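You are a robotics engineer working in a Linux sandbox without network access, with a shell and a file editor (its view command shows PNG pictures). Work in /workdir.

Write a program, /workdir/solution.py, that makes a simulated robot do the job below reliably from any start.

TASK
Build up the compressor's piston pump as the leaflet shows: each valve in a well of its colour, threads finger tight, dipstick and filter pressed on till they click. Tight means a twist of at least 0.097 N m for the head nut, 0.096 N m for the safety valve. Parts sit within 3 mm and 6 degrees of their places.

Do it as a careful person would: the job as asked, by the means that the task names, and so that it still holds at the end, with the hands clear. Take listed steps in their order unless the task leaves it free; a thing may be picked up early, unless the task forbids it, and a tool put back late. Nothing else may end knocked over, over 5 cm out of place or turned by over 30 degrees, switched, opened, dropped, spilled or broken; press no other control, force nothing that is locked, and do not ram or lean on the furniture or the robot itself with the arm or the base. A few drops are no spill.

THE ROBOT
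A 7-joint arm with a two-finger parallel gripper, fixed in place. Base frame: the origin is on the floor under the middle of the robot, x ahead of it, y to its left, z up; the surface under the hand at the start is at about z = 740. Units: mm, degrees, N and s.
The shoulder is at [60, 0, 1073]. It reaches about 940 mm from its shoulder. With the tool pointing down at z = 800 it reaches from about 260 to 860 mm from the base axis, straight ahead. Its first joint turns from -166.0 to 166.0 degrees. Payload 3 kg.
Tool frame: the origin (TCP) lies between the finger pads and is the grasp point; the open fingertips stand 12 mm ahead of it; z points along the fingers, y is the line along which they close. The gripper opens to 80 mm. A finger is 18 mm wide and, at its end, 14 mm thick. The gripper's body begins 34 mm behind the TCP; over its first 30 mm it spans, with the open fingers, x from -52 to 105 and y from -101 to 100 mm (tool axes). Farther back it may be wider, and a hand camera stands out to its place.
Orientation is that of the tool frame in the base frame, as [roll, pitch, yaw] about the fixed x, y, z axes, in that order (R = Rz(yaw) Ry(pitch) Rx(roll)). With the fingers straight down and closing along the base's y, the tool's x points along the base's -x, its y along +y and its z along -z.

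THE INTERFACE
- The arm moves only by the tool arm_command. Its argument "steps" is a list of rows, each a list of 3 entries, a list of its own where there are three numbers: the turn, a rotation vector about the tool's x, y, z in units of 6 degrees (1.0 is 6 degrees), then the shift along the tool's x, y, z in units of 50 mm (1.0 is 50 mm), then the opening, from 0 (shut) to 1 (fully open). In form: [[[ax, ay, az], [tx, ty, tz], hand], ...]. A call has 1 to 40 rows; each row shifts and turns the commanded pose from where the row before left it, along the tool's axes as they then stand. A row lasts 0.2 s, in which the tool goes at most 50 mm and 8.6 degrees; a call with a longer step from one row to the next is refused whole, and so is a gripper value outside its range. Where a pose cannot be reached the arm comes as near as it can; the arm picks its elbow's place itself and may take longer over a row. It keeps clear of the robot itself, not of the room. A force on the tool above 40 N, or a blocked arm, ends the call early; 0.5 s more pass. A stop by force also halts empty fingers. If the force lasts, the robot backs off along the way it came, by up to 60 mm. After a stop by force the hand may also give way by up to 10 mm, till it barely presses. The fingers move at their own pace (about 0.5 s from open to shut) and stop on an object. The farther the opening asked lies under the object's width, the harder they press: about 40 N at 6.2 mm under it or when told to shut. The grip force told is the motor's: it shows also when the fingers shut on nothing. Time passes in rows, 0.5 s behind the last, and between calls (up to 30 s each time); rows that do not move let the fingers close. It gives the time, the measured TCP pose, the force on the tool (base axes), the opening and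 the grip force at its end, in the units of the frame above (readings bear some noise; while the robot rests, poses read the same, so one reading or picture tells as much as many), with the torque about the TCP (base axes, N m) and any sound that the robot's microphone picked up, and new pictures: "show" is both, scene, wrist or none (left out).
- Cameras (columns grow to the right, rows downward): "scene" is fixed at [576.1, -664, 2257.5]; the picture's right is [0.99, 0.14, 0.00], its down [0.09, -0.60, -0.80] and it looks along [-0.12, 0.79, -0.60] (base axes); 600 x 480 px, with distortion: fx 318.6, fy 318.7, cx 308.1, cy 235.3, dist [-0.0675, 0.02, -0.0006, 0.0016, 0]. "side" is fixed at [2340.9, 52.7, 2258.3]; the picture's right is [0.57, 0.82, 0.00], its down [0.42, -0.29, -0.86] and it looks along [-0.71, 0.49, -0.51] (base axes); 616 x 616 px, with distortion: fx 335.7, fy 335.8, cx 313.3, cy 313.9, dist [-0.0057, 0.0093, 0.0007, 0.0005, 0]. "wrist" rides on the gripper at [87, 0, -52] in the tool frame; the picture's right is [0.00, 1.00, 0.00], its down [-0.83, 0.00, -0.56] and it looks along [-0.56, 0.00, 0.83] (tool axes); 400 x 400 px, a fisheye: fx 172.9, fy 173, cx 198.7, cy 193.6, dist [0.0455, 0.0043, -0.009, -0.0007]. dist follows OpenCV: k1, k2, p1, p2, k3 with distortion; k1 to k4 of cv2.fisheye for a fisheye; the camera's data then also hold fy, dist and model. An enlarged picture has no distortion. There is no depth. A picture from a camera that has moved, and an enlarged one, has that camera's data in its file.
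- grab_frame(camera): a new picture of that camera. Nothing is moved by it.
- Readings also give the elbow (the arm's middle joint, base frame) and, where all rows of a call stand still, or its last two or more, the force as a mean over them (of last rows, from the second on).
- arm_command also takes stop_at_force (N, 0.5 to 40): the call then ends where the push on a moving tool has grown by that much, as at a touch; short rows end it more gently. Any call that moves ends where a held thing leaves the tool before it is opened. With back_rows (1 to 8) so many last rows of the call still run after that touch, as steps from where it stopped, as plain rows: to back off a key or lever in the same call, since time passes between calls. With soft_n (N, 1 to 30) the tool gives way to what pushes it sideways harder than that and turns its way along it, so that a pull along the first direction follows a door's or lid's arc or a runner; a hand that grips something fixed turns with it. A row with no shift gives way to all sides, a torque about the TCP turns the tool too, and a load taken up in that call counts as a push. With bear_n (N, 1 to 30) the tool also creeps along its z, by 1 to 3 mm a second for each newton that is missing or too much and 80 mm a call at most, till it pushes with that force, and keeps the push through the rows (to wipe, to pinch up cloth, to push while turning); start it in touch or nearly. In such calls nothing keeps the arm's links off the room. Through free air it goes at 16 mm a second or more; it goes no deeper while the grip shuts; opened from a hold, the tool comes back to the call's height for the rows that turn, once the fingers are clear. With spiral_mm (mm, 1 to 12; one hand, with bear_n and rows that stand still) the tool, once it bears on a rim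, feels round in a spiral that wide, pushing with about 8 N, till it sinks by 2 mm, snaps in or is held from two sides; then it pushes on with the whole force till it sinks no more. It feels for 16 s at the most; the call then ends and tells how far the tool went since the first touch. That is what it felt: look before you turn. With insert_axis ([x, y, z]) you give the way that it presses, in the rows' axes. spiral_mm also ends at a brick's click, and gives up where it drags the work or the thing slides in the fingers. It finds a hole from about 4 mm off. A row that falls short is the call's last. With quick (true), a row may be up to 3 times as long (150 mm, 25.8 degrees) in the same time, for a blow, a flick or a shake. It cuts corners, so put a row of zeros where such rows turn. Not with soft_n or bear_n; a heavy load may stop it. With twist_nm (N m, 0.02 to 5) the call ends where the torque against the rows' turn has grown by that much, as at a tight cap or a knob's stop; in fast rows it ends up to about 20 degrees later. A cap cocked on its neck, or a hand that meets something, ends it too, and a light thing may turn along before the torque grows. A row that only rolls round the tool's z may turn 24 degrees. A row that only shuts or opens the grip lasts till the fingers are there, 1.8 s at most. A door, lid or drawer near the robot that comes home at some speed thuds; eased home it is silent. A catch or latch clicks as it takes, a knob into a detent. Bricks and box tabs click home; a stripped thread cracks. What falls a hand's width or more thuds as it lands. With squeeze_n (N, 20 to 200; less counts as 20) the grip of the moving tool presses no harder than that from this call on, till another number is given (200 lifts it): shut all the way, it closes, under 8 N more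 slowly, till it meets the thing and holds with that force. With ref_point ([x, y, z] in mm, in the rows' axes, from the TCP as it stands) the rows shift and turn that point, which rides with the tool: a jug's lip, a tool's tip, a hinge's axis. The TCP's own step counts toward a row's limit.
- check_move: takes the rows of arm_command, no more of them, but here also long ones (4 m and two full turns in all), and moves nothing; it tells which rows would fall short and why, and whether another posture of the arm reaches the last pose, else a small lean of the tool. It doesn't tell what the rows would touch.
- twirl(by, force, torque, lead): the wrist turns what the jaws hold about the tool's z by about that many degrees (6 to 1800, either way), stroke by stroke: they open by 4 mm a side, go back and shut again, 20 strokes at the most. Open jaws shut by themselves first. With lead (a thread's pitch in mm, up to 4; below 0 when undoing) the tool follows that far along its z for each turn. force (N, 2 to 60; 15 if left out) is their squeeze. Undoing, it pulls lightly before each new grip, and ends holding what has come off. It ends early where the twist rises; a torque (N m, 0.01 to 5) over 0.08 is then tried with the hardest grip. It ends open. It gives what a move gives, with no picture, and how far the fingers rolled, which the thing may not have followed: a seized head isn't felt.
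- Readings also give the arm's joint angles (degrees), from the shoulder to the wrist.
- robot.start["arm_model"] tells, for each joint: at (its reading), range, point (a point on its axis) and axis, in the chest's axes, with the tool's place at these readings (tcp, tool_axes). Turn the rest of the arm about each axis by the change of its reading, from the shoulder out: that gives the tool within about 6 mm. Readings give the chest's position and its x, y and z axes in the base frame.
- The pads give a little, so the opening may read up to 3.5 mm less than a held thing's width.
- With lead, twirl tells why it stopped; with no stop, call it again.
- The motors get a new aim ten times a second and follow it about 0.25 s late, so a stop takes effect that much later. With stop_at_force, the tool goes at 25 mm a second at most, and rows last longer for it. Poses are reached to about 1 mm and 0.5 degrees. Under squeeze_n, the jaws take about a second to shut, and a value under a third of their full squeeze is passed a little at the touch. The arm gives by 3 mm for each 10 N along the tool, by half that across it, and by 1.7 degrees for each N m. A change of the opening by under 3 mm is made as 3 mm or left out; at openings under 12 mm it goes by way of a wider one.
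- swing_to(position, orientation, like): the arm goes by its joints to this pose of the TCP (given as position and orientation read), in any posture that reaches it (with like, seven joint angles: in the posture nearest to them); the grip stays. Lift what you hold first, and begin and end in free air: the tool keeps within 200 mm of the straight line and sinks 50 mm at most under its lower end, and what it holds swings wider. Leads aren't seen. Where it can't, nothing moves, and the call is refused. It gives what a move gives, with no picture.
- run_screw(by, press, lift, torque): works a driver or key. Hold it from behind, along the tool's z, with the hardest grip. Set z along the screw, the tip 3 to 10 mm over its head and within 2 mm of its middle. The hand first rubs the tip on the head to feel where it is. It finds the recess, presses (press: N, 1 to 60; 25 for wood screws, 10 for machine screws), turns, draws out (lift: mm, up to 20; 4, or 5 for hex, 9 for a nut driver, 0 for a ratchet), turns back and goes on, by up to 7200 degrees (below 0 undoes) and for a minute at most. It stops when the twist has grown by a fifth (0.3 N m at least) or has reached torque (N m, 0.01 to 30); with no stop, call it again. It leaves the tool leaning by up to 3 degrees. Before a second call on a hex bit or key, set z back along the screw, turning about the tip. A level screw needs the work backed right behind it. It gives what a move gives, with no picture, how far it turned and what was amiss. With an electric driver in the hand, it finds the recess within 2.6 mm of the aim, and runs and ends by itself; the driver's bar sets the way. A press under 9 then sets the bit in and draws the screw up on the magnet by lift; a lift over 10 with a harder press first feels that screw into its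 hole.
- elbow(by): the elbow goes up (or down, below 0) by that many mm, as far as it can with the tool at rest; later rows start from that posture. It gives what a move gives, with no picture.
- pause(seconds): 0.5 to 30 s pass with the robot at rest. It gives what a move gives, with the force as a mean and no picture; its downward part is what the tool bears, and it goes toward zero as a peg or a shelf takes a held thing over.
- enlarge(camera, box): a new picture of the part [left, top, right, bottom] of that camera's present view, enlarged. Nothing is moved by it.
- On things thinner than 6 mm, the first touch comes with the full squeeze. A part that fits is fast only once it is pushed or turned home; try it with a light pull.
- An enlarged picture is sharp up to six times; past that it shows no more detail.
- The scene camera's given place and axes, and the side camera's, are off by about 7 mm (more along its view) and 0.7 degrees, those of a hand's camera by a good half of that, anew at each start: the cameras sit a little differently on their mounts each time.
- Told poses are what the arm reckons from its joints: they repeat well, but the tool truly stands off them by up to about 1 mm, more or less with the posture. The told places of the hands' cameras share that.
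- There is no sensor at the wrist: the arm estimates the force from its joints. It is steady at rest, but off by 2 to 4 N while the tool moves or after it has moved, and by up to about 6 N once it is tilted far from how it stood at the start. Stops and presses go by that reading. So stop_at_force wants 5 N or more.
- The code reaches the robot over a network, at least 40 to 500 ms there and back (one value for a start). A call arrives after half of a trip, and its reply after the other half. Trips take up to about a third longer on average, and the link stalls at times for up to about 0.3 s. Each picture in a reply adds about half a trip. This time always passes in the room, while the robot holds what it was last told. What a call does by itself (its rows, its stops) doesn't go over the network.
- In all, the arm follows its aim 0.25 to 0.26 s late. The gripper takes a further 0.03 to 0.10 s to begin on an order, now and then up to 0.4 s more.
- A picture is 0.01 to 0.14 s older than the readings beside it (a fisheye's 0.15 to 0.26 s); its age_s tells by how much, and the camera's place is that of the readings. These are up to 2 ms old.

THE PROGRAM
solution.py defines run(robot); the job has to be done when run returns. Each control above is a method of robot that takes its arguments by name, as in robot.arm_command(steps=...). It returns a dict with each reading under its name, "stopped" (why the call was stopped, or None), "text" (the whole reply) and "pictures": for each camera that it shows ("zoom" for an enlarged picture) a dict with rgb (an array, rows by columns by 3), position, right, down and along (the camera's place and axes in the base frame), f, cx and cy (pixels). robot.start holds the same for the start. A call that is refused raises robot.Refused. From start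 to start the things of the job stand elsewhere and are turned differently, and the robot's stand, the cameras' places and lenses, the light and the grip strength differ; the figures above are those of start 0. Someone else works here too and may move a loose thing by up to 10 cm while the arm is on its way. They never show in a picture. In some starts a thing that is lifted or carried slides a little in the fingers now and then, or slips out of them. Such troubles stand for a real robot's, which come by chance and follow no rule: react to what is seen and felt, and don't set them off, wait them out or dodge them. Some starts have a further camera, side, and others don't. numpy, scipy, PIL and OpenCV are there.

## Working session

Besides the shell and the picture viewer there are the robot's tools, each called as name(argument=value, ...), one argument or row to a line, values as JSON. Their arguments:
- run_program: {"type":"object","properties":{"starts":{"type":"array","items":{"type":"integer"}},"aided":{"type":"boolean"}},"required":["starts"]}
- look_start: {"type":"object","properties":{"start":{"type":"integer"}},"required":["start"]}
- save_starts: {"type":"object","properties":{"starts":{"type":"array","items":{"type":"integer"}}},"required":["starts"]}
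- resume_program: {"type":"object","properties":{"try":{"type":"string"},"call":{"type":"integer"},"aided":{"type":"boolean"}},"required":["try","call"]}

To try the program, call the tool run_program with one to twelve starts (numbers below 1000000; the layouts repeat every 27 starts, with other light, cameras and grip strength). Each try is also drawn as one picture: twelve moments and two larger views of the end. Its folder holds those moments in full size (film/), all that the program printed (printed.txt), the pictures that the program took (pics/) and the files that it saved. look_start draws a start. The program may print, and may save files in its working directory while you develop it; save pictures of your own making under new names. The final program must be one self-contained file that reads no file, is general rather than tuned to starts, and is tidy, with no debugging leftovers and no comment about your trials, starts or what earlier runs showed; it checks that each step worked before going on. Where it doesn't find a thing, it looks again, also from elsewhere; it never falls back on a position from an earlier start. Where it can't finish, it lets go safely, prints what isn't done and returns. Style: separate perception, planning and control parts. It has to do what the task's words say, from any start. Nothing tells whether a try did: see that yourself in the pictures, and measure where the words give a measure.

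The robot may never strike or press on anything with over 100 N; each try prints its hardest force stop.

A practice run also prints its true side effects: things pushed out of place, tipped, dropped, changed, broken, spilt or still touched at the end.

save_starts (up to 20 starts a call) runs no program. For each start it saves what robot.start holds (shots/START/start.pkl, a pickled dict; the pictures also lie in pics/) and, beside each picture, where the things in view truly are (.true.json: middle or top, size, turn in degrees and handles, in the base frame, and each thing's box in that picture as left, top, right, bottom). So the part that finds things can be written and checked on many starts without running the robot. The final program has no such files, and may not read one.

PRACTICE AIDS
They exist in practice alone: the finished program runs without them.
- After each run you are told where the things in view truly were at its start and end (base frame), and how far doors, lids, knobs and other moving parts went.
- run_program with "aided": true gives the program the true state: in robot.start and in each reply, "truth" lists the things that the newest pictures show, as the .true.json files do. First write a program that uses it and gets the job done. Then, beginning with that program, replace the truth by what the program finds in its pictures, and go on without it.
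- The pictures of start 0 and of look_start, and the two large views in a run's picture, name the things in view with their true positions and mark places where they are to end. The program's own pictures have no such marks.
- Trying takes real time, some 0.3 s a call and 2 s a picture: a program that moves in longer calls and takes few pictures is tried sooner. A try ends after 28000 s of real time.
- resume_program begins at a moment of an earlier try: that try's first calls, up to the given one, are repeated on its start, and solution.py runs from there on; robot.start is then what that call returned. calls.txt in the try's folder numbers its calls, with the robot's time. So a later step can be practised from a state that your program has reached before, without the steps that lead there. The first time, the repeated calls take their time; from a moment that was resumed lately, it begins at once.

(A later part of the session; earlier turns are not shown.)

run_program(
  starts=[6,7,8,10,13,14,26,3,17,20,22,24],
  aided=true,
)

```text
start 6: the program ran to its end; ended at 1864 s after 953 calls; force stops 0; side effects: none; picture: runs/043_start6/film.png
truly, at the start (base frame, mm): copper gasket middle [163.0, 626.0, 755.0], turned -32.0 degrees; valve plate middle [23.0, 731.0, 745.0], turned 118.0 degrees; delivery valve middle [428.0, 383.0, 747.0], turned 125.0 degrees; delivery valve middle [758.0, 283.0, 747.0], turned -27.0 degrees; intake valve middle [567.0, 452.0, 747.0], turned 119.0 degrees; intake valve middle [468.0, 335.0, 747.0], turned -81.0 degrees; head gasket middle [213.0, 708.0, 755.0], turned -32.0 degrees; cylinder head middle [753.0, 385.0, 767.0], turned -119.0 degrees; pleated element middle [578.0, 588.0, 751.0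], turned 116.0 degrees; head nut middle [258.0, 464.0, 745.0], turned 108.0 degrees; head nut middle [268.0, 594.0, 745.0], turned -164.0 degrees; head nut middle [496.0, 278.0, 745.0], turned -5.0 degrees; pump dipstick middle [341.0, 775.0, 750.0], turned 152.0 degrees; safety valve middle [265.0, 794.0, 793.0], turned -14.0 degrees; filter base middle [602.0, 144.0, 749.0], turned -72.0 degrees; filter cover middle [555.0, 300.0, 754.0], turned 36.0 degrees
truly, at the end (base frame, mm): copper gasket middle [425.0, 565.0, 853.0], turned -45.0 degrees; valve plate middle [424.0, 565.0, 859.0], turned -45.0 degrees; delivery valve middle [430.0, 543.0, 864.0], turned 59.0 degrees; delivery valve middle [402.0, 571.0, 864.0], turned -19.0 degrees; intake valve middle [419.0, 589.0, 864.0], turned 117.0 degrees; intake valve middle [447.0, 560.0, 864.0], turned -72.0 degrees; head gasket middle [423.0, 566.0, 864.0], turned -45.0 degrees; cylinder head middle [424.0, 565.0, 892.0], turned -45.0 degrees; pleated element middle [411.0, 578.0, 923.0], turned 131.0 degrees; head nut middle [402.0, 615.0, 896.0], turned 160.0 degrees; head nut middle [371.0, 592.0, 896.0], turned 39.0 degrees; head nut middle [474.0, 543.0, 896.0], turned -2.0 degrees; head nut middle [450.0, 513.0, 896.0], turned 140.0 degrees; pump dipstick middle [493.0, 497.0, 798.0], turned 168.0 degrees; safety valve middle [441.0, 548.0, 918.0], turned -16.0 degrees; filter base middle [412.0, 577.0, 916.0], turned -28.0 degrees
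The dipstick: injected.
The dipstick: it has slid too far in the fingers.
The red valve: injected.
The red valve: injected.
The head gasket: injected.
The head nut: injected.
The head nut: injected.
The safety valve: injected.
The filter element: injected.
The filter cover: injected.
cpu 202 s, 953 calls

start 7: the program ran to its end; ended at 2650 s after 1117 calls; force stops 0; side effects: none; picture: runs/043_start7/film.png
truly, at the start (base frame, mm): copper gasket middle [106.0, 400.0, 755.0], turned -37.0 degrees; valve plate middle [286.0, 560.0, 745.0], turned -47.0 degrees; delivery valve middle [459.0, 186.0, 747.0], turned 130.0 degrees; delivery valve middle [582.0, 119.0, 747.0], turned -2.0 degrees; intake valve middle [383.0, 240.0, 747.0], turned 128.0 degrees; intake valve middle [653.0, -47.0, 747.0], turned 25.0 degrees; head gasket middle [164.0, 477.0, 755.0], turned -37.0 degrees; cylinder head middle [729.0, 196.0, 767.0], turned -173.0 degrees; pleated element middle [329.0, 216.0, 751.0], turned -53.0 degrees; head nut middle [282.0, 445.0, 745.0], turned 40.0 degrees; head nut middle [444.0, 573.0, 745.0], turned 78.0 degrees; head nut middle [298.0, 258.0, 745.0], turned 64.0 degrees; head nut middle [596.0, 171.0, 745.0], turned -170.0 degrees; pump dipstick middle [70.0, 642.0, 750.0], turned 50.0 degrees; safety valve middle [163.0, 658.0, 793.0], turned -54.0 degrees; filter base middle [600.0, 285.0, 749.0], turned 41.0 degrees
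truly, at the end (base frame, mm): copper gasket middle [425.0, 354.0, 853.0], turned -45.0 degrees; valve plate middle [424.0, 353.0, 859.0], turned -45.0 degrees; delivery valve middle [429.0, 330.0, 864.0], turned 137.0 degrees; delivery valve middle [401.0, 358.0, 864.0], turned -88.0 degrees; intake valve middle [446.0, 348.0, 864.0], turned 146.0 degrees; intake valve middle [419.0, 375.0, 864.0], turned -58.0 degrees; head gasket middle [425.0, 354.0, 864.0], turned -45.0 degrees; cylinder head middle [425.0, 353.0, 892.0], turned -45.0 degrees; pleated element middle [413.0, 366.0, 923.0], turned -51.0 degrees; head nut middle [450.0, 301.0, 896.0], turned -104.0 degrees; head nut middle [401.0, 403.0, 896.0], turned -82.0 degrees; head nut middle [371.0, 380.0, 896.0], turned 146.0 degrees; head nut middle [474.0, 331.0, 896.0], turned -65.0 degrees; pump dipstick middle [493.0, 285.0, 798.0], turned -55.0 degrees; safety valve middle [442.0, 336.0, 918.0], turned 150.0 degrees; filter base middle [413.0, 365.0, 916.0], turned -7.0 degrees
The blue valve: injected.
The blue valve: injected.
The red valve: injected.
The head nut: injected.
The head nut: injected.
The head nut: injected.
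The safety valve: injected.
The filter base: injected.
The filter cover: injected.
cpu 301 s, 1117 calls

start 8: the program ran to its end; ended at 1585 s after 805 calls; force stops 0; side effects: none; picture: runs/043_start8/film.png
truly, at the start (base frame, mm): copper gasket middle [-6.0, 560.0, 755.0], turned -45.0 degrees; valve plate middle [160.0, 735.0, 745.0], turned -102.0 degrees; delivery valve middle [141.0, 499.0, 747.0], turned -22.0 degrees; delivery valve middle [446.0, 203.0, 747.0], turned 5.0 degrees; intake valve middle [471.0, 310.0, 747.0], turned 37.0 degrees; intake valve middle [499.0, 164.0, 747.0], turned 108.0 degrees; head gasket middle [62.0, 628.0, 755.0], turned -45.0 degrees; cylinder head middle [603.0, 388.0, 767.0], turned -37.0 degrees; pleated element middle [168.0, 374.0, 751.0], turned 103.0 degrees; pump dipstick middle [170.0, 590.0, 750.0], turned -174.0 degrees; safety valve middle [-8.0, 716.0, 793.0], turned -44.0 degrees; filter base middle [455.0, 419.0, 749.0], turned 15.0 degrees; filter cover middle [394.0, 251.0, 754.0], turned 155.0 degrees; gasket rest middle [28.0, 594.0, 747.0], turned -45.0 degrees
truly, at the end (base frame, mm): copper gasket middle [283.0, 495.0, 853.0], turned -45.0 degrees; valve plate middle [283.0, 495.0, 859.0], turned -45.0 degrees; delivery valve middle [260.0, 500.0, 864.0], turned 6.0 degrees; intake valve middle [306.0, 489.0, 864.0], turned 77.0 degrees; intake valve middle [278.0, 518.0, 864.0], turned 160.0 degrees; head gasket middle [282.0, 495.0, 864.0], turned -45.0 degrees; cylinder head middle [282.0, 495.0, 892.0], turned -45.0 degrees; pleated element middle [270.0, 507.0, 923.0], turned 106.0 degrees; head nut middle [230.0, 521.0, 896.0], turned 169.0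 degrees; head nut middle [260.0, 545.0, 896.0], turned 83.0 degrees; head nut middle [332.0, 472.0, 896.0], turned 120.0 degrees; head nut middle [309.0, 442.0, 896.0], turned 117.0 degrees; pump dipstick middle [351.0, 427.0, 798.0], turned -20.0 degrees; safety valve middle [300.0, 478.0, 918.0], turned 45.0 degrees; filter base middle [270.0, 507.0, 916.0], turned 14.0 degrees; filter cover middle [270.0, 507.0, 926.0], turned -159.0 degrees
The dipstick: injected.
The valve plate: injected.
The red valve: injected.
The head gasket: it slipped out of the fingers.
The head nut: injected.
The head nut: injected.
The head nut: injected.
cpu 144 s, 805 calls

start 10: the program ran to its end; ended at 1502 s after 593 calls; force stops 3, the hardest at 40 N; side effects: none; picture: runs/043_start10/film.png
truly, at the start (base frame, mm): copper gasket middle [45.0, 535.0, 755.0], turned -52.0 degrees; valve plate middle [209.0, 713.0, 745.0], turned -20.0 degrees; delivery valve middle [252.0, 425.0, 747.0], turned 12.0 degrees; delivery valve middle [501.0, 166.0, 747.0], turned -165.0 degrees; intake valve middle [450.0, 97.0, 747.0], turned -143.0 degrees; intake valve middle [293.0, 391.0, 747.0], turned 115.0 degrees; head gasket middle [121.0, 594.0, 755.0], turned -52.0 degrees; cylinder head middle [434.0, 275.0, 767.0], turned -100.0 degrees; pleated element middle [680.0, 198.0, 751.0], turned 39.0 degrees; head nut middle [213.0, 530.0, 745.0], turned 63.0 degrees; pump dipstick middle [21.0, 735.0, 750.0], turned -69.0 degrees; safety valve middle [94.0, 823.0, 793.0], turned -59.0 degrees; filter base middle [518.0, 492.0, 749.0], turned -145.0 degrees; filter cover middle [651.0, 303.0, 754.0], turned 164.0 degrees
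truly, at the end (base frame, mm): 
The copper gasket: injected.
The dipstick: injected.
The valve plate: something is in the way of the fingers.
The valve plate: injected.
Stopped: the valve plate could not be fitted.
Not done: valve plate, blue valve, blue valve, red valve, red valve, head gasket, cylinder head, head nut, head nut, head nut, head nut, safety valve, filter base, filter element, filter cover
cpu 680 s, 593 calls

start 13: the program ran to its end; ended at 1686 s after 555 calls; force stops 4, the hardest at 40 N; side effects: none; picture: runs/043_start13/film.png
truly, at the start (base frame, mm): copper gasket middle [171.0, 641.0, 755.0], turned -30.0 degrees; valve plate middle [392.0, 738.0, 745.0], turned -29.0 degrees; delivery valve middle [630.0, 222.0, 747.0], turned -4.0 degrees; intake valve middle [330.0, 321.0, 747.0], turned -132.0 degrees; head gasket middle [219.0, 725.0, 755.0], turned -30.0 degrees; cylinder head middle [521.0, 374.0, 767.0], turned -139.0 degrees; pleated element middle [577.0, 623.0, 751.0], turned 130.0 degrees; head nut middle [150.0, 792.0, 745.0], turned 67.0 degrees; pump dipstick middle [333.0, 488.0, 750.0], turned -82.0 degrees; safety valve middle [2.0, 715.0, 793.0], turned -43.0 degrees; filter base middle [693.0, 431.0, 749.0], turned 88.0 degrees; filter cover middle [551.0, 273.0, 754.0], turned -144.0 degrees
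truly, at the end (base frame, mm): copper gasket middle [424.0, 565.0, 853.0], turned -45.0 degrees; valve plate middle [346.0, 794.0, 745.0], turned -28.0 degrees; delivery valve middle [597.0, 451.0, 747.0], turned 110.0 degrees; delivery valve middle [630.0, 222.0, 747.0], turned -4.0 degrees; intake valve middle [330.0, 321.0, 747.0], turned -132.0 degrees; head gasket middle [219.0, 724.0, 755.0], turned -30.0 degrees; cylinder head middle [521.0, 374.0, 767.0], turned -139.0 degrees; pleated element middle [731.0, 178.0, 751.0], turned 100.0 degrees; head nut middle [408.0, 446.0, 745.0], turned 75.0 degrees; head nut middle [268.0, 541.0, 745.0], turned -59.0 degrees; pump dipstick middle [493.0, 497.0, 798.0], turned 167.0 degrees; safety valve middle [2.0, 715.0, 793.0], turned -43.0 degrees; filter base middle [693.0, 431.0, 749.0], turned 88.0 degrees; filter cover middle [551.0, 273.0, 754.0], turned -144.0 degrees; gasket rest middle [195.0, 683.0, 747.0], turned -30.0 degrees; drilled block middle [23.0, 737.0, 760.0], turned -43.0 degrees
The valve plate: it is not where it was.
The head nut: it has to be taken another way.
The copper gasket: injected.
The dipstick: injected.
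Stopped: the valve plate could not be fitted.
Not done: valve plate, blue valve, blue valve, red valve, red valve, head gasket, cylinder head, head nut, head nut, head nut, head nut, safety valve, filter base, filter element, filter cover
cpu 823 s, 555 calls

start 14: the program ran to its end; ended at 2322 s after 1040 calls; force stops 1, the hardest at 40 N; side effects: none; picture: runs/043_start14/film.png
truly, at the start (base frame, mm): copper gasket middle [311.0, 494.0, 755.0], turned -97.0 degrees; valve plate middle [552.0, 720.0, 745.0], turned 10.0 degrees; delivery valve middle [298.0, -22.0, 747.0], turned -120.0 degrees; delivery valve middle [633.0, -120.0, 747.0], turned 165.0 degrees; intake valve middle [289.0, 54.0, 747.0], turned -126.0 degrees; intake valve middle [553.0, -267.0, 747.0], turned 7.0 degrees; head gasket middle [407.0, 482.0, 755.0], turned -97.0 degrees; cylinder head middle [344.0, 211.0, 767.0], turned -27.0 degrees; pleated element middle [381.0, -177.0, 751.0], turned -35.0 degrees; head nut middle [597.0, 481.0, 745.0], turned -169.0 degrees; head nut middle [384.0, 380.0, 745.0], turned 14.0 degrees; pump dipstick middle [335.0, 661.0, 750.0], turned 157.0 degrees; safety valve middle [506.0, 621.0, 793.0], turned -79.0 degrees; filter base middle [666.0, 205.0, 749.0], turned 178.0 degrees; filter cover middle [565.0, -99.0, 754.0], turned -83.0 degrees
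truly, at the end (base frame, mm): copper gasket middle [500.0, 199.0, 853.0], turned -90.0 degrees; valve plate middle [500.0, 200.0, 859.0], turned -90.0 degrees; delivery valve middle [488.0, 220.0, 864.0], turned -144.0 degrees; delivery valve middle [489.0, 180.0, 864.0], turned 173.0 degrees; intake valve middle [514.0, 180.0, 864.0], turned 58.0 degrees; head gasket middle [500.0, 200.0, 864.0], turned -90.0 degrees; cylinder head middle [501.0, 200.0, 892.0], turned -90.0 degrees; pleated element middle [381.0, -177.0, 751.0], turned -35.0 degrees; head nut middle [519.0, 149.0, 896.0], turned -168.0 degrees; head nut middle [481.0, 256.0, 896.0], turned -119.0 degrees; head nut middle [481.0, 144.0, 896.0], turned -164.0 degrees; head nut middle [519.0, 251.0, 896.0], turned -24.0 degrees; pump dipstick middle [500.0, 103.0, 798.0], turned -58.0 degrees; safety valve middle [631.0, 0.0, 748.0], turned 150.0 degrees; filter base middle [666.0, 205.0, 749.0], turned 178.0 degrees; filter cover middle [565.0, -99.0, 754.0], turned -83.0 degrees
The copper gasket: injected.
The valve plate: injected.
The red valve: injected.
The head gasket: injected.
The cylinder head: injected.
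The head nut: injected.
The head nut: injected.
The head nut: injected.
The head nut: injected.
The safety valve: injected.
The safety valve: a pose is out of reach.
The safety valve: it cannot be made out between the fingers.
The safety valve: it cannot be made out between the fingers.
The safety valve: it cannot be made out between the fingers.
The safety valve: it cannot be made out between the fingers.
The safety valve: it cannot be made out between the fingers.
The safety valve: it cannot be made out between the fingers.
The safety valve: a pose is out of reach.
The safety valve: it cannot be made out between the fingers.
The safety valve: a pose is out of reach.
The safety valve: it cannot be made out between the fingers.
The safety valve: it cannot be made out between the fingers.
Stopped: the safety valve could not be fitted.
Not done: safety valve, filter base, filter element, filter cover
cpu 344 s, 1040 calls

start 26: the program ran to its end; ended at 2786 s after 1267 calls; force stops 0; side effects: none; picture: runs/043_start26/film.png
truly, at the start (base frame, mm): copper gasket middle [36.0, 575.0, 755.0], turned -56.0 degrees; valve plate middle [175.0, 459.0, 745.0], turned 61.0 degrees; delivery valve middle [573.0, 491.0, 747.0], turned 82.0 degrees; delivery valve middle [452.0, 199.0, 747.0], turned 168.0 degrees; intake valve middle [361.0, 172.0, 747.0], turned -165.0 degrees; head gasket middle [116.0, 629.0, 755.0], turned -56.0 degrees; cylinder head middle [474.0, 333.0, 767.0], turned 106.0 degrees; pleated element middle [208.0, 367.0, 751.0], turned -12.0 degrees; head nut middle [231.0, 415.0, 745.0], turned 2.0 degrees; head nut middle [280.0, 373.0, 745.0], turned 6.0 degrees; pump dipstick middle [223.0, 674.0, 750.0],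 turned -134.0 degrees; filter base middle [495.0, 553.0, 749.0], turned 3.0 degrees; filter cover middle [599.0, 217.0, 754.0], turned 156.0 degrees
truly, at the end (base frame, mm): copper gasket middle [353.0, 495.0, 853.0], turned -45.0 degrees; valve plate middle [353.0, 495.0, 859.0], turned -45.0 degrees; head gasket middle [354.0, 495.0, 864.0], turned -45.0 degrees; cylinder head middle [353.0, 495.0, 892.0], turned -45.0 degrees; pleated element middle [208.0, 367.0, 751.0], turned -12.0 degrees; head nut middle [331.0, 544.0, 896.0], turned 72.0 degrees; head nut middle [301.0, 521.0, 896.0], turned -20.0 degrees; filter base middle [495.0, 553.0, 749.0], turned 3.0 degrees; filter cover middle [599.0, 217.0, 754.0], turned 156.0 degrees; gasket rest middle [76.0, 602.0, 747.0], turned -56.0 degrees; drilled block middle [100.0, 853.0, 760.0], turned -29.0 degrees
The blue valve: injected.
The blue valve: it cannot be made out between the fingers.
The red valve: injected.
The red valve: injected.
The head nut: injected.
The head nut: injected.
The safety valve: injected.
The safety valve: the hand cannot get at it.
The safety valve: the hand cannot get at it.
Stopped: too many calls.
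Not done: safety valve, filter base, filter element, filter cover
cpu 484 s, 1267 calls

start 3: the program ran to its end; ended at 1348 s after 674 calls; force stops 0; side effects: none; picture: runs/043_start3/film.png
truly, at the start (base frame, mm): copper gasket middle [150.0, 497.0, 755.0], turned -50.0 degrees; valve plate middle [290.0, 664.0, 745.0], turned 41.0 degrees; delivery valve middle [418.0, 129.0, 747.0], turned -24.0 degrees; delivery valve middle [565.0, 45.0, 747.0], turned -49.0 degrees; intake valve middle [802.0, 343.0, 747.0], turned 156.0 degrees; intake valve middle [664.0, 225.0, 747.0], turned -130.0 degrees; head gasket middle [223.0, 559.0, 755.0], turned -50.0 degrees; cylinder head middle [489.0, 228.0, 767.0], turned -88.0 degrees; pleated element middle [598.0, 434.0, 751.0], turned -77.0 degrees; head nut middle [268.0, 760.0, 745.0], turned 19.0 degrees; head nut middle [319.0, 215.0, 745.0], turned 137.0 degrees; head nut middle [258.0, 417.0, 745.0], turned -153.0 degrees; head nut middle [241.0, 308.0, 745.0], turned -89.0 degrees; pump dipstick middle [-3.0, 592.0, 750.0], turned -116.0 degrees; safety valve middle [105.0, 675.0, 793.0], turned -45.0 degrees; filter base middle [635.0, 11.0, 749.0], turned -158.0 degrees
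truly, at the end (base frame, mm): copper gasket middle [255.0, 377.0, 746.0], turned -47.0 degrees; valve plate middle [290.0, 664.0, 745.0], turned 41.0 degrees; delivery valve middle [418.0, 129.0, 747.0], turned -24.0 degrees; delivery valve middle [565.0, 45.0, 747.0], turned -49.0 degrees; intake valve middle [679.0, 317.0, 747.0], turned 171.0 degrees; intake valve middle [664.0, 225.0, 747.0], turned -130.0 degrees; head gasket middle [223.0, 559.0, 755.0], turned -50.0 degrees; cylinder head middle [489.0, 228.0, 767.0], turned -88.0 degrees; pleated element middle [598.0, 434.0, 751.0], turned -77.0 degrees; head nut middle [268.0, 760.0, 745.0], turned 19.0 degrees; head nut middle [319.0, 215.0, 745.0], turned 137.0 degrees; head nut middle [258.0, 417.0, 745.0], turned -153.0 degrees; pump dipstick middle [-3.0, 592.0, 750.0], turned -116.0 degrees; safety valve middle [105.0, 675.0, 793.0], turned -45.0 degrees; filter base middle [635.0, 11.0, 749.0], turned -158.0 degrees; filter cover middle [636.0, 148.0, 754.0], turned -86.0 degrees
The copper gasket: injected.
The copper gasket: the fingers did not get it.
The copper gasket: the fingers did not get it.
The copper gasket: the fingers did not get it.
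The copper gasket: the fingers did not get it.
The copper gasket: the fingers did not get it.
Stopped: too many calls.
Not done: copper gasket, dipstick, valve plate, blue valve, blue valve, red valve, red valve, head gasket, cylinder head, head nut, head nut, head nut, head nut, safety valve, filter base, filter element, filter cover
cpu 269 s, 674 calls

start 17: the program ran to its end; ended at 2173 s after 1089 calls; force stops 1, the hardest at 40 N; side effects: none; picture: runs/043_start17/film.png
truly, at the start (base frame, mm): copper gasket middle [182.0, 532.0, 755.0], turned -52.0 degrees; valve plate middle [374.0, 618.0, 745.0], turned -54.0 degrees; delivery valve middle [411.0, 255.0, 747.0], turned 161.0 degrees; delivery valve middle [801.0, 252.0, 747.0], turned 174.0 degrees; intake valve middle [461.0, 295.0, 747.0], turned 63.0 degrees; intake valve middle [430.0, 195.0, 747.0], turned 177.0 degrees; head gasket middle [258.0, 590.0, 755.0], turned -52.0 degrees; cylinder head middle [670.0, 318.0, 767.0], turned -87.0 degrees; pleated element middle [576.0, 554.0, 751.0], turned 96.0 degrees; head nut middle [327.0, 330.0, 745.0], turned 99.0 degrees; head nut middle [327.0, 436.0, 745.0], turned -155.0 degrees; head nut middle [556.0, 477.0, 745.0], turned 135.0 degrees; pump dipstick middle [254.0, 393.0, 750.0], turned -175.0 degrees; safety valve middle [211.0, 729.0, 793.0], turned -60.0 degrees; filter base middle [493.0, 219.0, 749.0], turned -136.0 degrees; filter cover middle [686.0, 100.0, 754.0], turned -142.0 degrees
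truly, at the end (base frame, mm): copper gasket middle [495.0, 424.0, 853.0], turned -45.0 degrees; valve plate middle [496.0, 425.0, 859.0], turned -45.0 degrees; delivery valve middle [473.0, 431.0, 864.0], turned -72.0 degrees; intake valve middle [490.0, 448.0, 864.0], turned -167.0 degrees; head gasket middle [495.0, 424.0, 864.0], turned -45.0 degrees; cylinder head middle [496.0, 424.0, 892.0], turned -45.0 degrees; pleated element middle [484.0, 436.0, 923.0], turned 153.0 degrees; head nut middle [472.0, 474.0, 896.0], turned 164.0 degrees; head nut middle [521.0, 371.0, 896.0], turned 23.0 degrees; head nut middle [544.0, 402.0, 896.0], turned 180.0 degrees; head nut middle [442.0, 450.0, 896.0], turned 149.0 degrees; pump dipstick middle [564.0, 356.0, 798.0], turned 3.0 degrees; safety valve middle [513.0, 407.0, 918.0], turned 14.0 degrees; filter base middle [484.0, 436.0, 916.0], turned -122.0 degrees; filter cover middle [484.0, 436.0, 926.0], turned -108.0 degrees; leaflet middle [779.0, 580.0, 873.0], turned -42.0 degrees
The copper gasket: injected.
The dipstick: injected.
The valve plate: injected.
The red valve: injected.
The head gasket: injected.
The cylinder head: injected.
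The head nut: injected.
The head nut: injected.
The head nut: injected.
The filter base: injected.
The filter element: injected.
The filter cover: injected.
cpu 349 s, 1089 calls

start 20: the program ran to its end; ended at 2590 s after 1260 calls; force stops 2, the hardest at 546 N; side effects: none; picture: runs/043_start20/film.png
truly, at the start (base frame, mm): copper gasket middle [63.0, 574.0, 755.0], turned -49.0 degrees; valve plate middle [352.0, 658.0, 745.0], turned 145.0 degrees; delivery valve middle [251.0, 386.0, 747.0], turned 107.0 degrees; delivery valve middle [483.0, 572.0, 747.0], turned -151.0 degrees; intake valve middle [576.0, 66.0, 747.0], turned 123.0 degrees; intake valve middle [640.0, 381.0, 747.0], turned -53.0 degrees; head gasket middle [135.0, 637.0, 755.0], turned -49.0 degrees; cylinder head middle [602.0, 282.0, 767.0], turned 138.0 degrees; pleated element middle [466.0, 273.0, 751.0], turned 33.0 degrees; head nut middle [435.0, 352.0, 745.0], turned -59.0 degrees; head nut middle [198.0, 452.0, 745.0], turned 117.0 degrees; head nut middle [243.0, 439.0, 745.0], turned 56.0 degrees; head nut middle [330.0, 256.0, 745.0], turned -5.0 degrees; pump dipstick middle [-74.0, 762.0, 750.0], turned 169.0 degrees; safety valve middle [16.0, 764.0, 793.0], turned -31.0 degrees; filter base middle [280.0, 320.0, 749.0], turned -83.0 degrees
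truly, at the end (base frame, mm): copper gasket middle [354.0, 495.0, 853.0], turned -45.0 degrees; valve plate middle [354.0, 495.0, 859.0], turned -45.0 degrees; delivery valve middle [331.0, 501.0, 864.0], turned 176.0 degrees; delivery valve middle [359.0, 473.0, 864.0], turned -155.0 degrees; intake valve middle [377.0, 490.0, 864.0], turned -158.0 degrees; intake valve middle [477.0, 472.0, 750.0], turned -110.0 degrees; head gasket middle [354.0, 495.0, 864.0], turned -45.0 degrees; cylinder head middle [353.0, 496.0, 892.0], turned -45.0 degrees; pleated element middle [341.0, 508.0, 923.0], turned 64.0 degrees; head nut middle [380.0, 442.0, 896.0], turned 82.0 degrees; head nut middle [301.0, 521.0, 896.0], turned 159.0 degrees; head nut middle [331.0, 544.0, 896.0], turned 130.0 degrees; head nut middle [403.0, 472.0, 896.0], turned 81.0 degrees; pump dipstick middle [422.0, 426.0, 798.0], turned -91.0 degrees; safety valve middle [370.0, 479.0, 918.0], turned 45.0 degrees; filter base middle [341.0, 508.0, 916.0], turned -84.0 degrees
The copper gasket: injected.
The dipstick: injected.
The dipstick: it slipped out of the fingers.
The dipstick: it has slid too far in the fingers.
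The valve plate: injected.
The blue valve: injected.
The red valve: injected.
The red valve: it has slid too far in the fingers.
The red valve: it is not where it was.
The red valve: it slipped out of the fingers.
The cylinder head: it is not where it was.
The head nut: injected.
The head nut: it slipped out of the fingers.
The filter base: injected.
The filter element: injected.
cpu 467 s, 1260 calls

start 22: the program ran to its end; ended at 1835 s after 908 calls; force stops 0; side effects: none; picture: runs/043_start22/film.png
truly, at the start (base frame, mm): copper gasket middle [119.0, 529.0, 755.0], turned -53.0 degrees; valve plate middle [331.0, 626.0, 745.0], turned -3.0 degrees; delivery valve middle [545.0, 122.0, 747.0], turned -85.0 degrees; delivery valve middle [580.0, 92.0, 747.0], turned -80.0 degrees; intake valve middle [476.0, 222.0, 747.0], turned 170.0 degrees; intake valve middle [657.0, 143.0, 747.0], turned 156.0 degrees; head gasket middle [196.0, 586.0, 755.0], turned -53.0 degrees; cylinder head middle [632.0, 352.0, 767.0], turned 66.0 degrees; pleated element middle [635.0, 24.0, 751.0], turned 40.0 degrees; pump dipstick middle [290.0, 448.0, 750.0], turned -163.0 degrees; safety valve middle [87.0, 702.0, 793.0], turned -83.0 degrees; filter base middle [712.0, 271.0, 749.0], turned -3.0 degrees; filter cover middle [744.0, 16.0, 754.0], turned 113.0 degrees; gasket rest middle [158.0, 558.0, 747.0], turned -53.0 degrees
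truly, at the end (base frame, mm): copper gasket middle [424.0, 424.0, 853.0], turned -45.0 degrees; valve plate middle [424.0, 424.0, 858.0], turned -45.0 degrees; delivery valve middle [401.0, 429.0, 864.0], turned -64.0 degrees; delivery valve middle [430.0, 400.0, 864.0], turned -88.0 degrees; intake valve middle [447.0, 418.0, 864.0], turned -169.0 degrees; intake valve middle [419.0, 446.0, 864.0], turned 40.0 degrees; head gasket middle [424.0, 424.0, 864.0], turned -45.0 degrees; cylinder head middle [424.0, 424.0, 892.0], turned -45.0 degrees; pleated element middle [411.0, 436.0, 923.0], turned 99.0 degrees; head nut middle [450.0, 371.0, 896.0], turned -43.0 degrees; head nut middle [371.0, 451.0, 896.0], turned -28.0 degrees; head nut middle [474.0, 402.0, 896.0], turned 51.0 degrees; pump dipstick middle [493.0, 356.0, 798.0], turned -69.0 degrees; safety valve middle [440.0, 407.0, 918.0], turned -45.0 degrees; filter base middle [411.0, 436.0, 916.0], turned 15.0 degrees; filter cover middle [411.0, 436.0, 926.0], turned 173.0 degrees
The blue valve: injected.
The head nut: injected.
The head nut: it slipped out of the fingers.
The head nut: it slipped out of the fingers.
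The head nut: injected.
The filter base: injected.
The filter element: it slipped out of the fingers.
The filter cover: injected.
cpu 202 s, 908 calls

start 24: the program ran to its end; ended at 1104 s after 592 calls; force stops 0; side effects: none; picture: runs/043_start24/film.png
truly, at the start (base frame, mm): copper gasket middle [383.0, 242.0, 755.0], turned -45.0 degrees; valve plate middle [573.0, 412.0, 745.0], turned -160.0 degrees; delivery valve middle [587.0, 102.0, 747.0], turned -41.0 degrees; delivery valve middle [697.0, -84.0, 747.0], turned -13.0 degrees; intake valve middle [821.0, -164.0, 747.0], turned 166.0 degrees; intake valve middle [614.0, 41.0, 747.0], turned 175.0 degrees; head gasket middle [451.0, 310.0, 755.0], turned -45.0 degrees; cylinder head middle [808.0, 1.0, 767.0], turned 157.0 degrees; pleated element middle [932.0, 104.0, 751.0], turned 61.0 degrees; head nut middle [710.0, -29.0, 745.0], turned -20.0 degrees; head nut middle [614.0, -13.0, 745.0], turned -107.0 degrees; pump dipstick middle [539.0, 22.0, 750.0], turned -82.0 degrees; safety valve middle [311.0, 407.0, 793.0], turned -25.0 degrees; filter base middle [836.0, -243.0, 749.0], turned -62.0 degrees; filter cover middle [917.0, -139.0, 754.0], turned 54.0 degrees; drilled block middle [324.0, 434.0, 760.0], turned -25.0 degrees
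truly, at the end (base frame, mm): copper gasket middle [671.0, 177.0, 853.0], turned -45.0 degrees; valve plate middle [573.0, 412.0, 745.0], turned -160.0 degrees; delivery valve middle [587.0, 102.0, 747.0], turned -41.0 degrees; delivery valve middle [697.0, -84.0, 747.0], turned -13.0 degrees; intake valve middle [821.0, -164.0, 747.0], turned 166.0 degrees; intake valve middle [613.0, 39.0, 747.0], turned 175.0 degrees; head gasket middle [451.0, 310.0, 755.0], turned -45.0 degrees; cylinder head middle [808.0, 1.0, 767.0], turned 157.0 degrees; pleated element middle [932.0, 104.0, 751.0], turned 61.0 degrees; head nut middle [710.0, -29.0, 745.0], turned -20.0 degrees; head nut middle [614.0, -13.0, 745.0], turned -107.0 degrees; head nut middle [800.0, 273.0, 745.0], turned 2.0 degrees; pump dipstick middle [663.0, 84.0, 750.0], turned -165.0 degrees; safety valve middle [311.0, 407.0, 793.0], turned -25.0 degrees; filter base middle [739.0, -146.0, 749.0], turned -47.0 degrees; filter cover middle [917.0, -139.0, 754.0], turned 54.0 degrees
The filter base: it has to be taken another way.
The filter cover: it is not where it was.
The copper gasket: injected.
The copper gasket: it slipped out of the fingers.
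The dipstick: injected.
Stopped: the dipstick could not be fitted.
Not done: dipstick, valve plate, blue valve, blue valve, red valve, red valve, head gasket, cylinder head, head nut, head nut, head nut, head nut, safety valve, filter base, filter element, filter cover
cpu 258 s, 592 calls
```

```bash
cd /workdir && cat dev/stops.py && cat dev/dg.sh && cat dev/lg.py && cd dev && python stops.py 043.20 043.10 043.13 043.14 043.17
```

```text
from lib import *
for r in sys.argv[1:]:
    log=pickle.load(open(rundir(r)+'/log.pkl','rb'))
    for n,e in enumerate(log):
        R=e.get('reply') or {}
        s=R.get('stopped') or ''
        if s and ('40' in s or '41' in s or 'force' in s) and 'stop_at_force' not in e['args']:
            print(r,n,e['name'],len(e['args'].get('steps',[])),{k:v for k,v in e['args'].items() if k not in('steps','show')},R['position'],np.round(R['ft_force']),'op',R['opening'],s[:90])
#!/bin/bash
# dg.sh RUN.START from to : diag lines between call numbers
r=${1%.*}; s=${1#*.}; awk -v a=${2:-0} -v b=${3:-99999} '{n=substr($1,2)+0} n>=a&&n<=b' /workdir/runs/${r}_start$s/diag.txt | cut -c1-${W:-170}
"lg.py run a b : calls"
from lib import *
def lg(r,a,b):
    log=loadrun(rundir(r))
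    for n in range(a,min(b+1,len(log))):
        e=log[n]; R=e.get('reply')
        if R is None: print(n,e['name'],'REFUSED',e['refused'][:100]); continue
        if 'position' not in R: print(n,e['name']); continue
        print(n,e['name'][:5],len(e['args'].get('steps',[])),f"{R['clock']:.1f}",R['position'],np.round(R['orientation']).astype(int),np.round(R['ft_force']).astype(int),R['ft_torque'][2],'op',R['opening'],R['finger_force'],R.get('heard') or '',(R['stopped'] or '')[:50])
    return log
if __name__=='__main__': lg(sys.argv[1],int(sys.argv[2]),int(sys.argv[3]))
043.20 618 arm_command 5 {'bear_n': 8, 'spiral_mm': 2, 'insert_axis': [-0.008726535498373935, -0.0104713853827939, 0.999907094517466]} [358.7, 473.9, 881.6] [1. 0. 1.] op 16.0 stopped in row 5: the force on the tool passed its limit at 546 N (the readings are from a
043.14 309 arm_command 5 {'bear_n': 8, 'spiral_mm': 2, 'insert_axis': [-0.0017453283658983086, -0.0034906460986588498, 0.9999923845803572]} [488.6, 179.1, 877.2] [0. 0. 0.] op 15.6 stopped in row 5: the force on the tool passed its limit at 40 N (the readings are from af
```

```bash
cd /workdir && cat src/h_hand.py src/f_control.py
```

```text
class Hand:
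    """Takes parts, and lays, presses or screws them into their seats."""

    TRIES = [(0, 0), (0, 0), (0.7, 0), (-0.7, 0), (0, 0.7), (0, -0.7)]
    PITCH = 1.25
    HARDEST_PUSH = 32.0
    FINGER_TIGHT = 45.0  # the squeeze with which threads are turned

    def __init__(self, arm, eye, scene, planner):
        self.arm, self.eye, self.scene, self.planner = arm, eye, scene, planner
        self.part = self.grasp = self.held = None

    def take(self, part, plan, squeeze):
        """Looks at a part from close by, grips it and lifts it."""
        arm, grasp = self.arm, plan.grasp
        part.pose, self.grasp = plan.source, grasp
        arm.rise()
        arm.opening_aim = min(grasp.opening, FULL_OPENING)
        arm.travel(grasp.at(part).shifted(48 * Z))
        picture = self.eye.look(part.corners(), 12)
        pose, agreement = part.measure([picture], 4, 6, self.scene.bodies(part))
        if agreement < 0.42:
            raise Missing("it is not where it was")
        part.pose = pose
        tool = grasp.at(part)
        if part.check_ends([picture]) or self.planner.rate(tool, grasp.opening, part, least=0.3) is None:
            raise Trouble("it has to be taken another way")
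        self.reach_for(offset(tool, 0.7 * arm.lag(picture.tool)))
        arm.set_opening(0, squeeze)
        self.part, self.held = part, grasp.hold(part)
        if not arm.holds(grasp.width):
            raise Missing("the fingers did not get it")
        self.scene.replace(UNSEEN)
        arm.move(arm.aim.shifted(12 * Z), step=6)
        self.look_at_held(1.0)

    def reach_for(self, aim):
        """Brings the open fingers down round a part, and notes what they meet on the way."""
        arm = self.arm
        is_thin = self.grasp.floor == 0  # the fingertips then feel their way to what it lies on
        if arm.follow([aim.shifted(35 * Z), aim.shifted(3 * is_thin * Z)], step=4, rest=2, stop_at_force=10):
            if arm.pose.p[2] > aim.p[2] + 2.5:
                tips = arm.pose @ dots([0], np.array([-1, 1]) * (arm.opening / 2 + 7), FINGERTIP)
                self.scene.fixtures += [Body(UNSEEN, Pose(tip)) for tip in tips]
                raise Lost("something is in the way of the fingers")
        elif is_thin:
            arm.follow([aim.shifted(-5 * Z)], step=0.5, rest=1, stop_at_force=6)
            arm.follow([arm.aim.shifted(-1.2 * Z)], rest=1)

    def carry(self, target):
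        """Takes the held part, at a moderate pace, to somewhere over a pose."""
        goal = target @ self.held.inverse()
        way = self.planner.carrying(self.arm.aim, goal, self.part, self.held, self.grasp.width)
        if way is None:
            self.arm.travel(goal.shifted(45 * Z))
        else:
            self.arm.move(*way[1:], step=20, degrees=8.5)

    def look_at_held(self, reach):
        """Measures how the part sits between the fingers. Returns the tool's pose."""
        part, others = self.part, self.scene.bodies(self.part)
        if not self.arm.holds(self.grasp.width):
            raise Lost("it slipped out of the fingers")
        picture = self.eye.look(Body(part.shape, self.arm.pose @ self.held).corners(), 8)
        turns = (0, 30) if part.kind.period == 60 else (0,)
        guesses = [Body(part.shape, picture.tool @ self.held @ Pose.level((0, 0, 0), spin)) for spin in turns]
        for reach in (reach, 2.5, 5):
            spread = np.array([min(3 * reach, 10), 0.5, min(5 * reach, 14), 1, 5 * reach, 1])
            pose, agreement = max((locate(guess, [picture], spread, others, picture.tool) for guess in guesses),
                                  key=lambda fit: fit[1])
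            if agreement > 0.5:
                self.held = picture.tool.inverse() @ pose
                return picture.tool
        raise Trouble("it cannot be made out between the fingers")

    def look_at_host(self):
        """How far the pump's top layer shows to be off its known place, with the arm as it stands."""
        host = [self.scene.pump, *[part for part in self.scene.fitted if part.kind.period == 360]][-1]
        top = self.scene.pump.pose @ dots((-66, 66), (-28, 28), host.pose.p[2] - self.scene.pump.pose.p[2] + 20)
        picture = self.eye.look(top, 4)
        others = [*self.scene.bodies(self.part), Body(self.part.shape, picture.tool @ self.held)]
        others.remove(host)
        pose, agreement = refine(host, [picture], (1, 1, 1, 0, 0, 0.5), others)
        tag('host', off=pose.p - host.pose.p, agreement=agreement)
        return (pose.p - host.pose.p) * (1, 1, 0) * (agreement > 0.6 and apart(pose.p, host.pose.p) < 2.5)

    def line_up(self, target, entry):
        """Brings the held part just over its entry. Returns the aim that takes it to the target."""
        lags = []
        for height, reach in ((10, 1.0), (4, 0.4)):
            aim = offset(target @ self.held.inverse(), np.mean(lags or [np.zeros(6)], axis=0))
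            self.arm.follow([aim.shifted((entry + height) * Z)], step=5, rest=2, stop_at_force=12)
            lags.append(self.arm.lag(self.look_at_held(reach)))
        return offset(target @ self.held.inverse(), np.mean(lags, axis=0))

    def height_over(self, target):
        return (self.arm.pose @ self.held).p[2] - target.p[2]

    def insert(self, step, target):
        """Lowers the held part into its seat, and tries again a little aside where it catches."""
        arm, entry, rest = self.arm, step.entry, step.rest
        self.carry(target.shifted((entry + 10) * Z))
        if entry < 15:
            target = target.shifted(self.look_at_host())
        for x, y in self.TRIES:
            aim = self.line_up(target.shifted((x, y, 0)), entry)
            if not self.planner.rate(target.shifted(rest * Z) @ self.held.inverse(), self.grasp.width, self.part, -1.5):
                raise Trouble("it has slid too far in the fingers")
            arm.sounds = ""
            if not arm.follow([aim.shifted(max(rest, entry - 4) * Z)], step=1, rest=1, stop_at_force=8):
                arm.follow([aim.shifted(rest * Z)], step=2.5 if entry > 20 else 1, rest=2,
                           stop_at_force=14 if step.finish == "press" else 8)
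            self.look_at_held(0.6)
            if self.height_over(target) > max(rest + 2, entry - 3):
                arm.feel_round(2)
                self.look_at_held(0.6)
            if self.height_over(target) < rest + 2 and apart((arm.pose @ self.held).p, target.p) < 2.5:
                return
            arm.move(arm.aim.shifted((entry + 30 - self.height_over(target)) * Z), step=8)
        raise Trouble("it does not go into its seat")

    def open(self, width, squeeze=200):
        self.part = None
        self.arm.set_opening(width, squeeze)

    def let_go(self, gap):
        self.open(self.grasp.width + 2 * gap)
        self.arm.move(self.arm.aim.shifted(55 * Z), step=12)

    def set_down(self, target):
        """Brings the held part to a pose on the bench, or just over it, and lets go."""
        tool = target @ self.held.inverse()
        self.carry(target)
        self.arm.follow([tool.shifted(6 * Z)], step=5, rest=1, stop_at_force=10)
        self.arm.follow([tool], step=2, rest=2, stop_at_force=8)
        self.part.pose = target
        self.let_go(5.5)

    def drag(self, tool, shift):
        """Bears on a part with the fingers together, and draws it aside."""
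        arm = self.arm
        arm.rise()
        self.open(2)
        arm.travel(tool.shifted(20 * Z))
        arm.follow([tool.shifted(-8 * Z)], step=2, rest=1, stop_at_force=6)
        pressed = arm.aim.shifted(-3.5 * Z)
        arm.follow([pressed], step=1, rest=1)
        arm.follow([pressed.shifted(shift)], step=3, rest=1, stop_at_force=15)
        self.scene.replace(UNSEEN)
        arm.move(arm.aim.shifted(30 * Z), step=10)

    def press(self, target):
        """Pushes the held part down ever harder till it clicks."""
        arm, start = self.arm, self.arm.aim
        for depth in np.arange(1.5, 26, 1.5):
            if arm.has_heard_a_click or arm.force[2] > self.HARDEST_PUSH:
                break
            if arm.follow([start.shifted(-depth * Z)]):
                break
        arm.follow([Pose(np.r_[start.p[:2], arm.pose.p[2]], start.R)], step=5, rest=2)
        tag('press', clicked=arm.has_heard_a_click, depth=depth)
        if not arm.has_heard_a_click:
            self.look_at_held(1.0)
            if self.height_over(target) > 0.8:
                raise Trouble("it does not click home")

    def screw(self, step, target, height):
        """Turns a part down its thread from this height, stroke by stroke, and then tightens it."""
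        arm, wide = self.arm, step.fitting[0].width + 2 * step.gap
        first, span = self.planner.stroke(step, target) or (None, 0)
        if first is None:
            raise OutOfReach("there is no room to turn it")
        is_poised = self.part is not None and arm.aim.angle_to(first) < 6
        lag = arm.lag(arm.pose) * (1, 1, 0, 1, 1, 0) * is_poised

        def at(angle, turned):
            lift = max(0.0, height - SCREW_LIFT - self.PITCH * turned / 360)
            return offset(first.nudged([0, 0, -lift, 0, 0, angle]), lag)

        if is_poised:
            pivot = Pose(target.p)
            arm.follow([pivot @ Pose.level(-0.4 * k * Z, -20 * k) @ pivot.inverse() @ arm.aim
                        for k in (1, 2, 3)], degrees=ROLL, rest=1)
            self.open(wide, self.FINGER_TIGHT)
            arm.move(at(0, 0), degrees=ROLL)
        else:
            if self.part:
                self.let_go(step.gap)
            arm.rise()
            self.open(wide, self.FINGER_TIGHT)
            arm.travel(at(0, 0).shifted(25 * Z))
            arm.follow([at(0, 0)], step=4, rest=2, stop_at_force=10)
        for turned in range(span, int(360 * step.turns * height / step.rest) + 1, span):
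            arm.stroke(at(span, turned), span, wide)
        twists = [0.0]
        while min(twists[-2:]) < step.twist and len(twists) < 20:
            twists.append(self.tighten([at(angle, np.inf) for angle in range(0, 61, 15)], step))
            tag('tight', twist=twists[-1])
        arm.move(arm.aim.shifted(55 * Z), step=12)
        if min(twists[-2:]) < step.twist:
            raise Trouble("it does not get tight")

    def tighten(self, poses, step):
        """Rolls the shut fingers through these poses. Returns the twist that the hexagon bore, in N m.

        A hexagon that stays behind forces the jaws apart, and its corners then have a known lever.
        """
        arm, width, widths, grips = self.arm, step.fitting[0].width, [], []
        arm.opening_aim = 0
        for pose in poses:
            arm.follow([pose], degrees=ROLL, rest=2)
            widths.append(arm.opening)
            grips.append(arm.reply["finger_force"])
        arm.set_opening(width + 2 * step.gap, self.FINGER_TIGHT)
        arm.move(poses[0], degrees=ROLL)
        lever = 0.7 * width / np.sqrt(3)
        return lever * min(grips[1:]) / 1000 if np.ptp(widths[1:]) > 0.06 * width else 0.0


# ======================================================================================
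# Control
# ======================================================================================

ROLL = 23.0  # the most that the hand rolls about its fingers in one row


class Trouble(Exception):
    """A step did not go as planned."""


class Lost(Trouble):
    """A part is not where it was thought to be."""


class Missing(Lost):
    """The hand came for a part in vain."""


class Unfinished(Exception):
    """The job cannot be taken any further."""


class OutOfReach(Trouble):
    """The arm cannot get to a pose."""


def rows_through(start, poses, opening, step=40.0, degrees=8.0):
    """The rows of arm_command that take the tool straight from one pose to the next."""
    rows = []
    for goal in poses:
        rotation = turn_vector(start.R.T @ goal.R)
        count = max(1, int(np.ceil(max(np.linalg.norm(goal.p - start.p) / step,
                                       np.linalg.norm(rotation) / degrees))))
        for k in range(count):
            shift = (start.R @ turn(rotation * k / count)).T @ (goal.p - start.p) / count
            rows.append([(rotation / count / 6).tolist(), (shift / 50).tolist(),
                         float(opening / FULL_OPENING)])
        start = goal
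    return rows


class Arm:
    """Moves the tool and the fingers, and keeps the latest readings."""

    def __init__(self, robot):
        self.robot, self.kinematics = robot, Kinematics(robot.start)
        self.sounds = ""
        self.read(robot.start)
        self.aim = self.pose
        self.opening_aim = FULL_OPENING

    def read(self, reply):
        self.reply = reply
        axes = Rotation.from_euler("xyz", reply["orientation"], degrees=True).as_matrix()
        self.pose = Pose(reply["position"], axes)
        self.opening = reply["opening"]
        self.force = np.array(reply["ft_force"])
        self.sounds += str(reply.get("heard") or "")

    def call(self, control, **arguments):
        """Runs a control that moves the arm. Returns why it was stopped, or None."""
        try:
            self.read(control(**arguments))
        except self.robot.Refused as refusal:
            self.aim = self.pose
            raise OutOfReach(f"a move was refused: {refusal}") from None
        stopped = self.reply["stopped"] or ("it fell short" if "out of reach" in self.reply["text"] else None)
        if stopped:
            self.aim = self.pose
            if "left the tool" in stopped:
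                raise Lost("it slipped out of the fingers")
        return stopped

    def send(self, rows, **options):
        for first in range(0, len(rows), 40):
            stopped = self.call(self.robot.arm_command, steps=rows[first:first + 40], show="none", **options)
            if stopped:
                return stopped
        return None

    def follow(self, poses, step=40.0, degrees=8.0, rest=0, **options):
        """Goes through these poses. Returns why it was stopped, or None."""
        start, self.aim = self.aim, poses[-1]
        poses = [*poses] + [poses[-1]] * rest
        return self.send(rows_through(start, poses, self.opening_aim, step, degrees), **options)

    def move(self, *poses, **options):
        """Goes through these poses in free air."""
        stopped = self.follow(poses, rest=2, **options)
        miss, twist = np.linalg.norm(self.pose.p - self.aim.p), self.pose.angle_to(self.aim)
        if miss > 2.5 or twist > 1.5:
            self.aim = self.pose
        if stopped or miss > 12 or twist > 5:
            raise Trouble(f"the arm did not get through: {stopped or 'it fell short'}")

    def feel_round(self, radius):
        """Pushes down lightly and feels round in a spiral for the way in."""
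        self.follow([self.aim], rest=4, bear_n=8, spiral_mm=radius, insert_axis=(-self.aim.R[2]).tolist())
        self.aim = self.pose

    def rise(self):
        if self.pose.p[2] < ALOFT - 20:
            way = self.kinematics.ascent(self.aim)
            self.follow(way[:2] if way else [self.aim.shifted((ALOFT - self.aim.p[2]) * Z)], rest=2)
            self.aim = self.pose
        if self.pose.p[2] < ALOFT - 70:
            raise Trouble("the arm did not get up")

    def swing_to(self, goal, angles):
        axes = goal.R @ turn((0.01, 0.01, 0))  # roll and yaw are not defined at a pitch of just 90
        orientation = Rotation.from_matrix(axes).as_euler("xyz", degrees=True)
        stopped = self.call(self.robot.swing_to, position=goal.p.tolist(),
                            orientation=orientation.tolist(), like=angles.tolist())
        self.aim = self.pose
        if stopped:
            raise Trouble(f"the arm did not get through: {stopped}")

    def travel(self, goal):
        """Goes up, across and down again, and arrives with the elbow up."""
        way = self.kinematics.ascent(goal)
        if way is None:
            raise OutOfReach("a pose is out of reach")
        clear, above, angles = way
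        self.rise()
        try:
            self.swing_to(above, angles)
        except OutOfReach:
            for angle in np.linspace(bearing(self.pose.p - SHOULDER), angles[0], 4):
                via = polar_pose(angle, 520, ALOFT + 50, EASY_TWIST)
                self.swing_to(via, self.kinematics.posture(via))
            self.swing_to(above, angles)
        if np.linalg.norm(goal.p - above.p) > 1:
            self.move(clear, goal)

    def lag(self, pose):
        """What has to be added to an aim for the tool to be there, if it now has this pose."""
        return np.r_[self.aim.p - pose.p, turn_vector(self.aim.R @ pose.R.T)]

    def set_opening(self, width, squeeze=200):
        self.opening_aim = min(width, FULL_OPENING)
        self.follow([self.aim], rest=2, squeeze_n=squeeze)

    def stroke(self, end, angle, opening):
        """Shuts the fingers, rolls by an angle to a pose, opens them and rolls back."""
        start, self.aim, self.opening_aim = self.aim, Pose(end.p, self.aim.R), opening
        halfway = end @ Pose.level((0, 0, 0), -angle / 2)
        rows = rows_through(start, [start, halfway, end, end], 0, degrees=ROLL)
        rows += rows_through(end, [end, halfway, self.aim, self.aim], opening, degrees=ROLL)
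        stopped = self.send(rows)
        if stopped:
            raise Trouble(f"a stroke did not get through: {stopped}")

    @property
    def has_heard_a_click(self):
        return "snap" in self.sounds or "click" in self.sounds

    def holds(self, width):
        return self.opening_aim == 0 and abs(self.opening - width + 0.5) < 4


def offset(pose, lag):
    return Pose(pose.p + lag[:3], turn(lag[3:]) @ pose.R)


class Eye:
    """Takes pictures with the hand camera."""

    def __init__(self, robot, arm):
        self.robot, self.arm = robot, arm
        self.lens = robot.start["pictures"]["wrist"]
        self.told_mounts = [arm.pose.inverse() @ self.told_pose(self.lens)]
        self.mount = self.told_mounts[0]

    @staticmethod
    def told_pose(data):
        axes = np.array([data["right"], data["down"], data["along"]]).T
        return Pose(data["position"], Rotation.from_matrix(axes).as_matrix())

    def look(self, points, margin=6.0):
        """An enlarged picture of these points, with a margin in pixels of the plain picture."""
        rays = (self.arm.pose @ self.mount).inverse() @ np.atleast_2d(points)
        angle = np.arctan2(np.linalg.norm(rays[:, :2], axis=1), rays[:, 2])
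        angle = angle * (1 + sum(k * angle ** (2 * n + 2) for n, k in enumerate(self.lens["dist"])))
        centre = np.array([self.lens["cx"], self.lens["cy"]])
        pixels = np.clip(self.lens["f"] * angle[:, None] * unit(rays[:, :2]), -140, 140) + centre
        half = np.clip(np.ptp(pixels, axis=0).max() / 2 + margin, 28, 110)
        middle = np.clip((pixels.min(0) + pixels.max(0)) / 2, centre - 150 + half, centre + 150 - half)
        return self.zoom(np.r_[middle - half, middle + half])

    def zoom(self, box):
        data = self.robot.enlarge(camera="wrist", box=[float(b) for b in box])["pictures"]["zoom"]
        told = self.told_pose(data)
        if len(self.told_mounts) < 12:
            self.told_mounts.append(self.arm.pose.inverse() @ told)
        axes = Rotation.from_matrix([mount.R for mount in self.told_mounts]).mean().as_matrix()
        told_mount = Pose(np.mean([mount.p for mount in self.told_mounts], axis=0), axes)
        opening = self.arm.opening if self.arm.opening < FULL_OPENING - 1 else FULL_OPENING - 0.1
        return Picture(data, told @ told_mount.inverse(), self.mount, opening)
```

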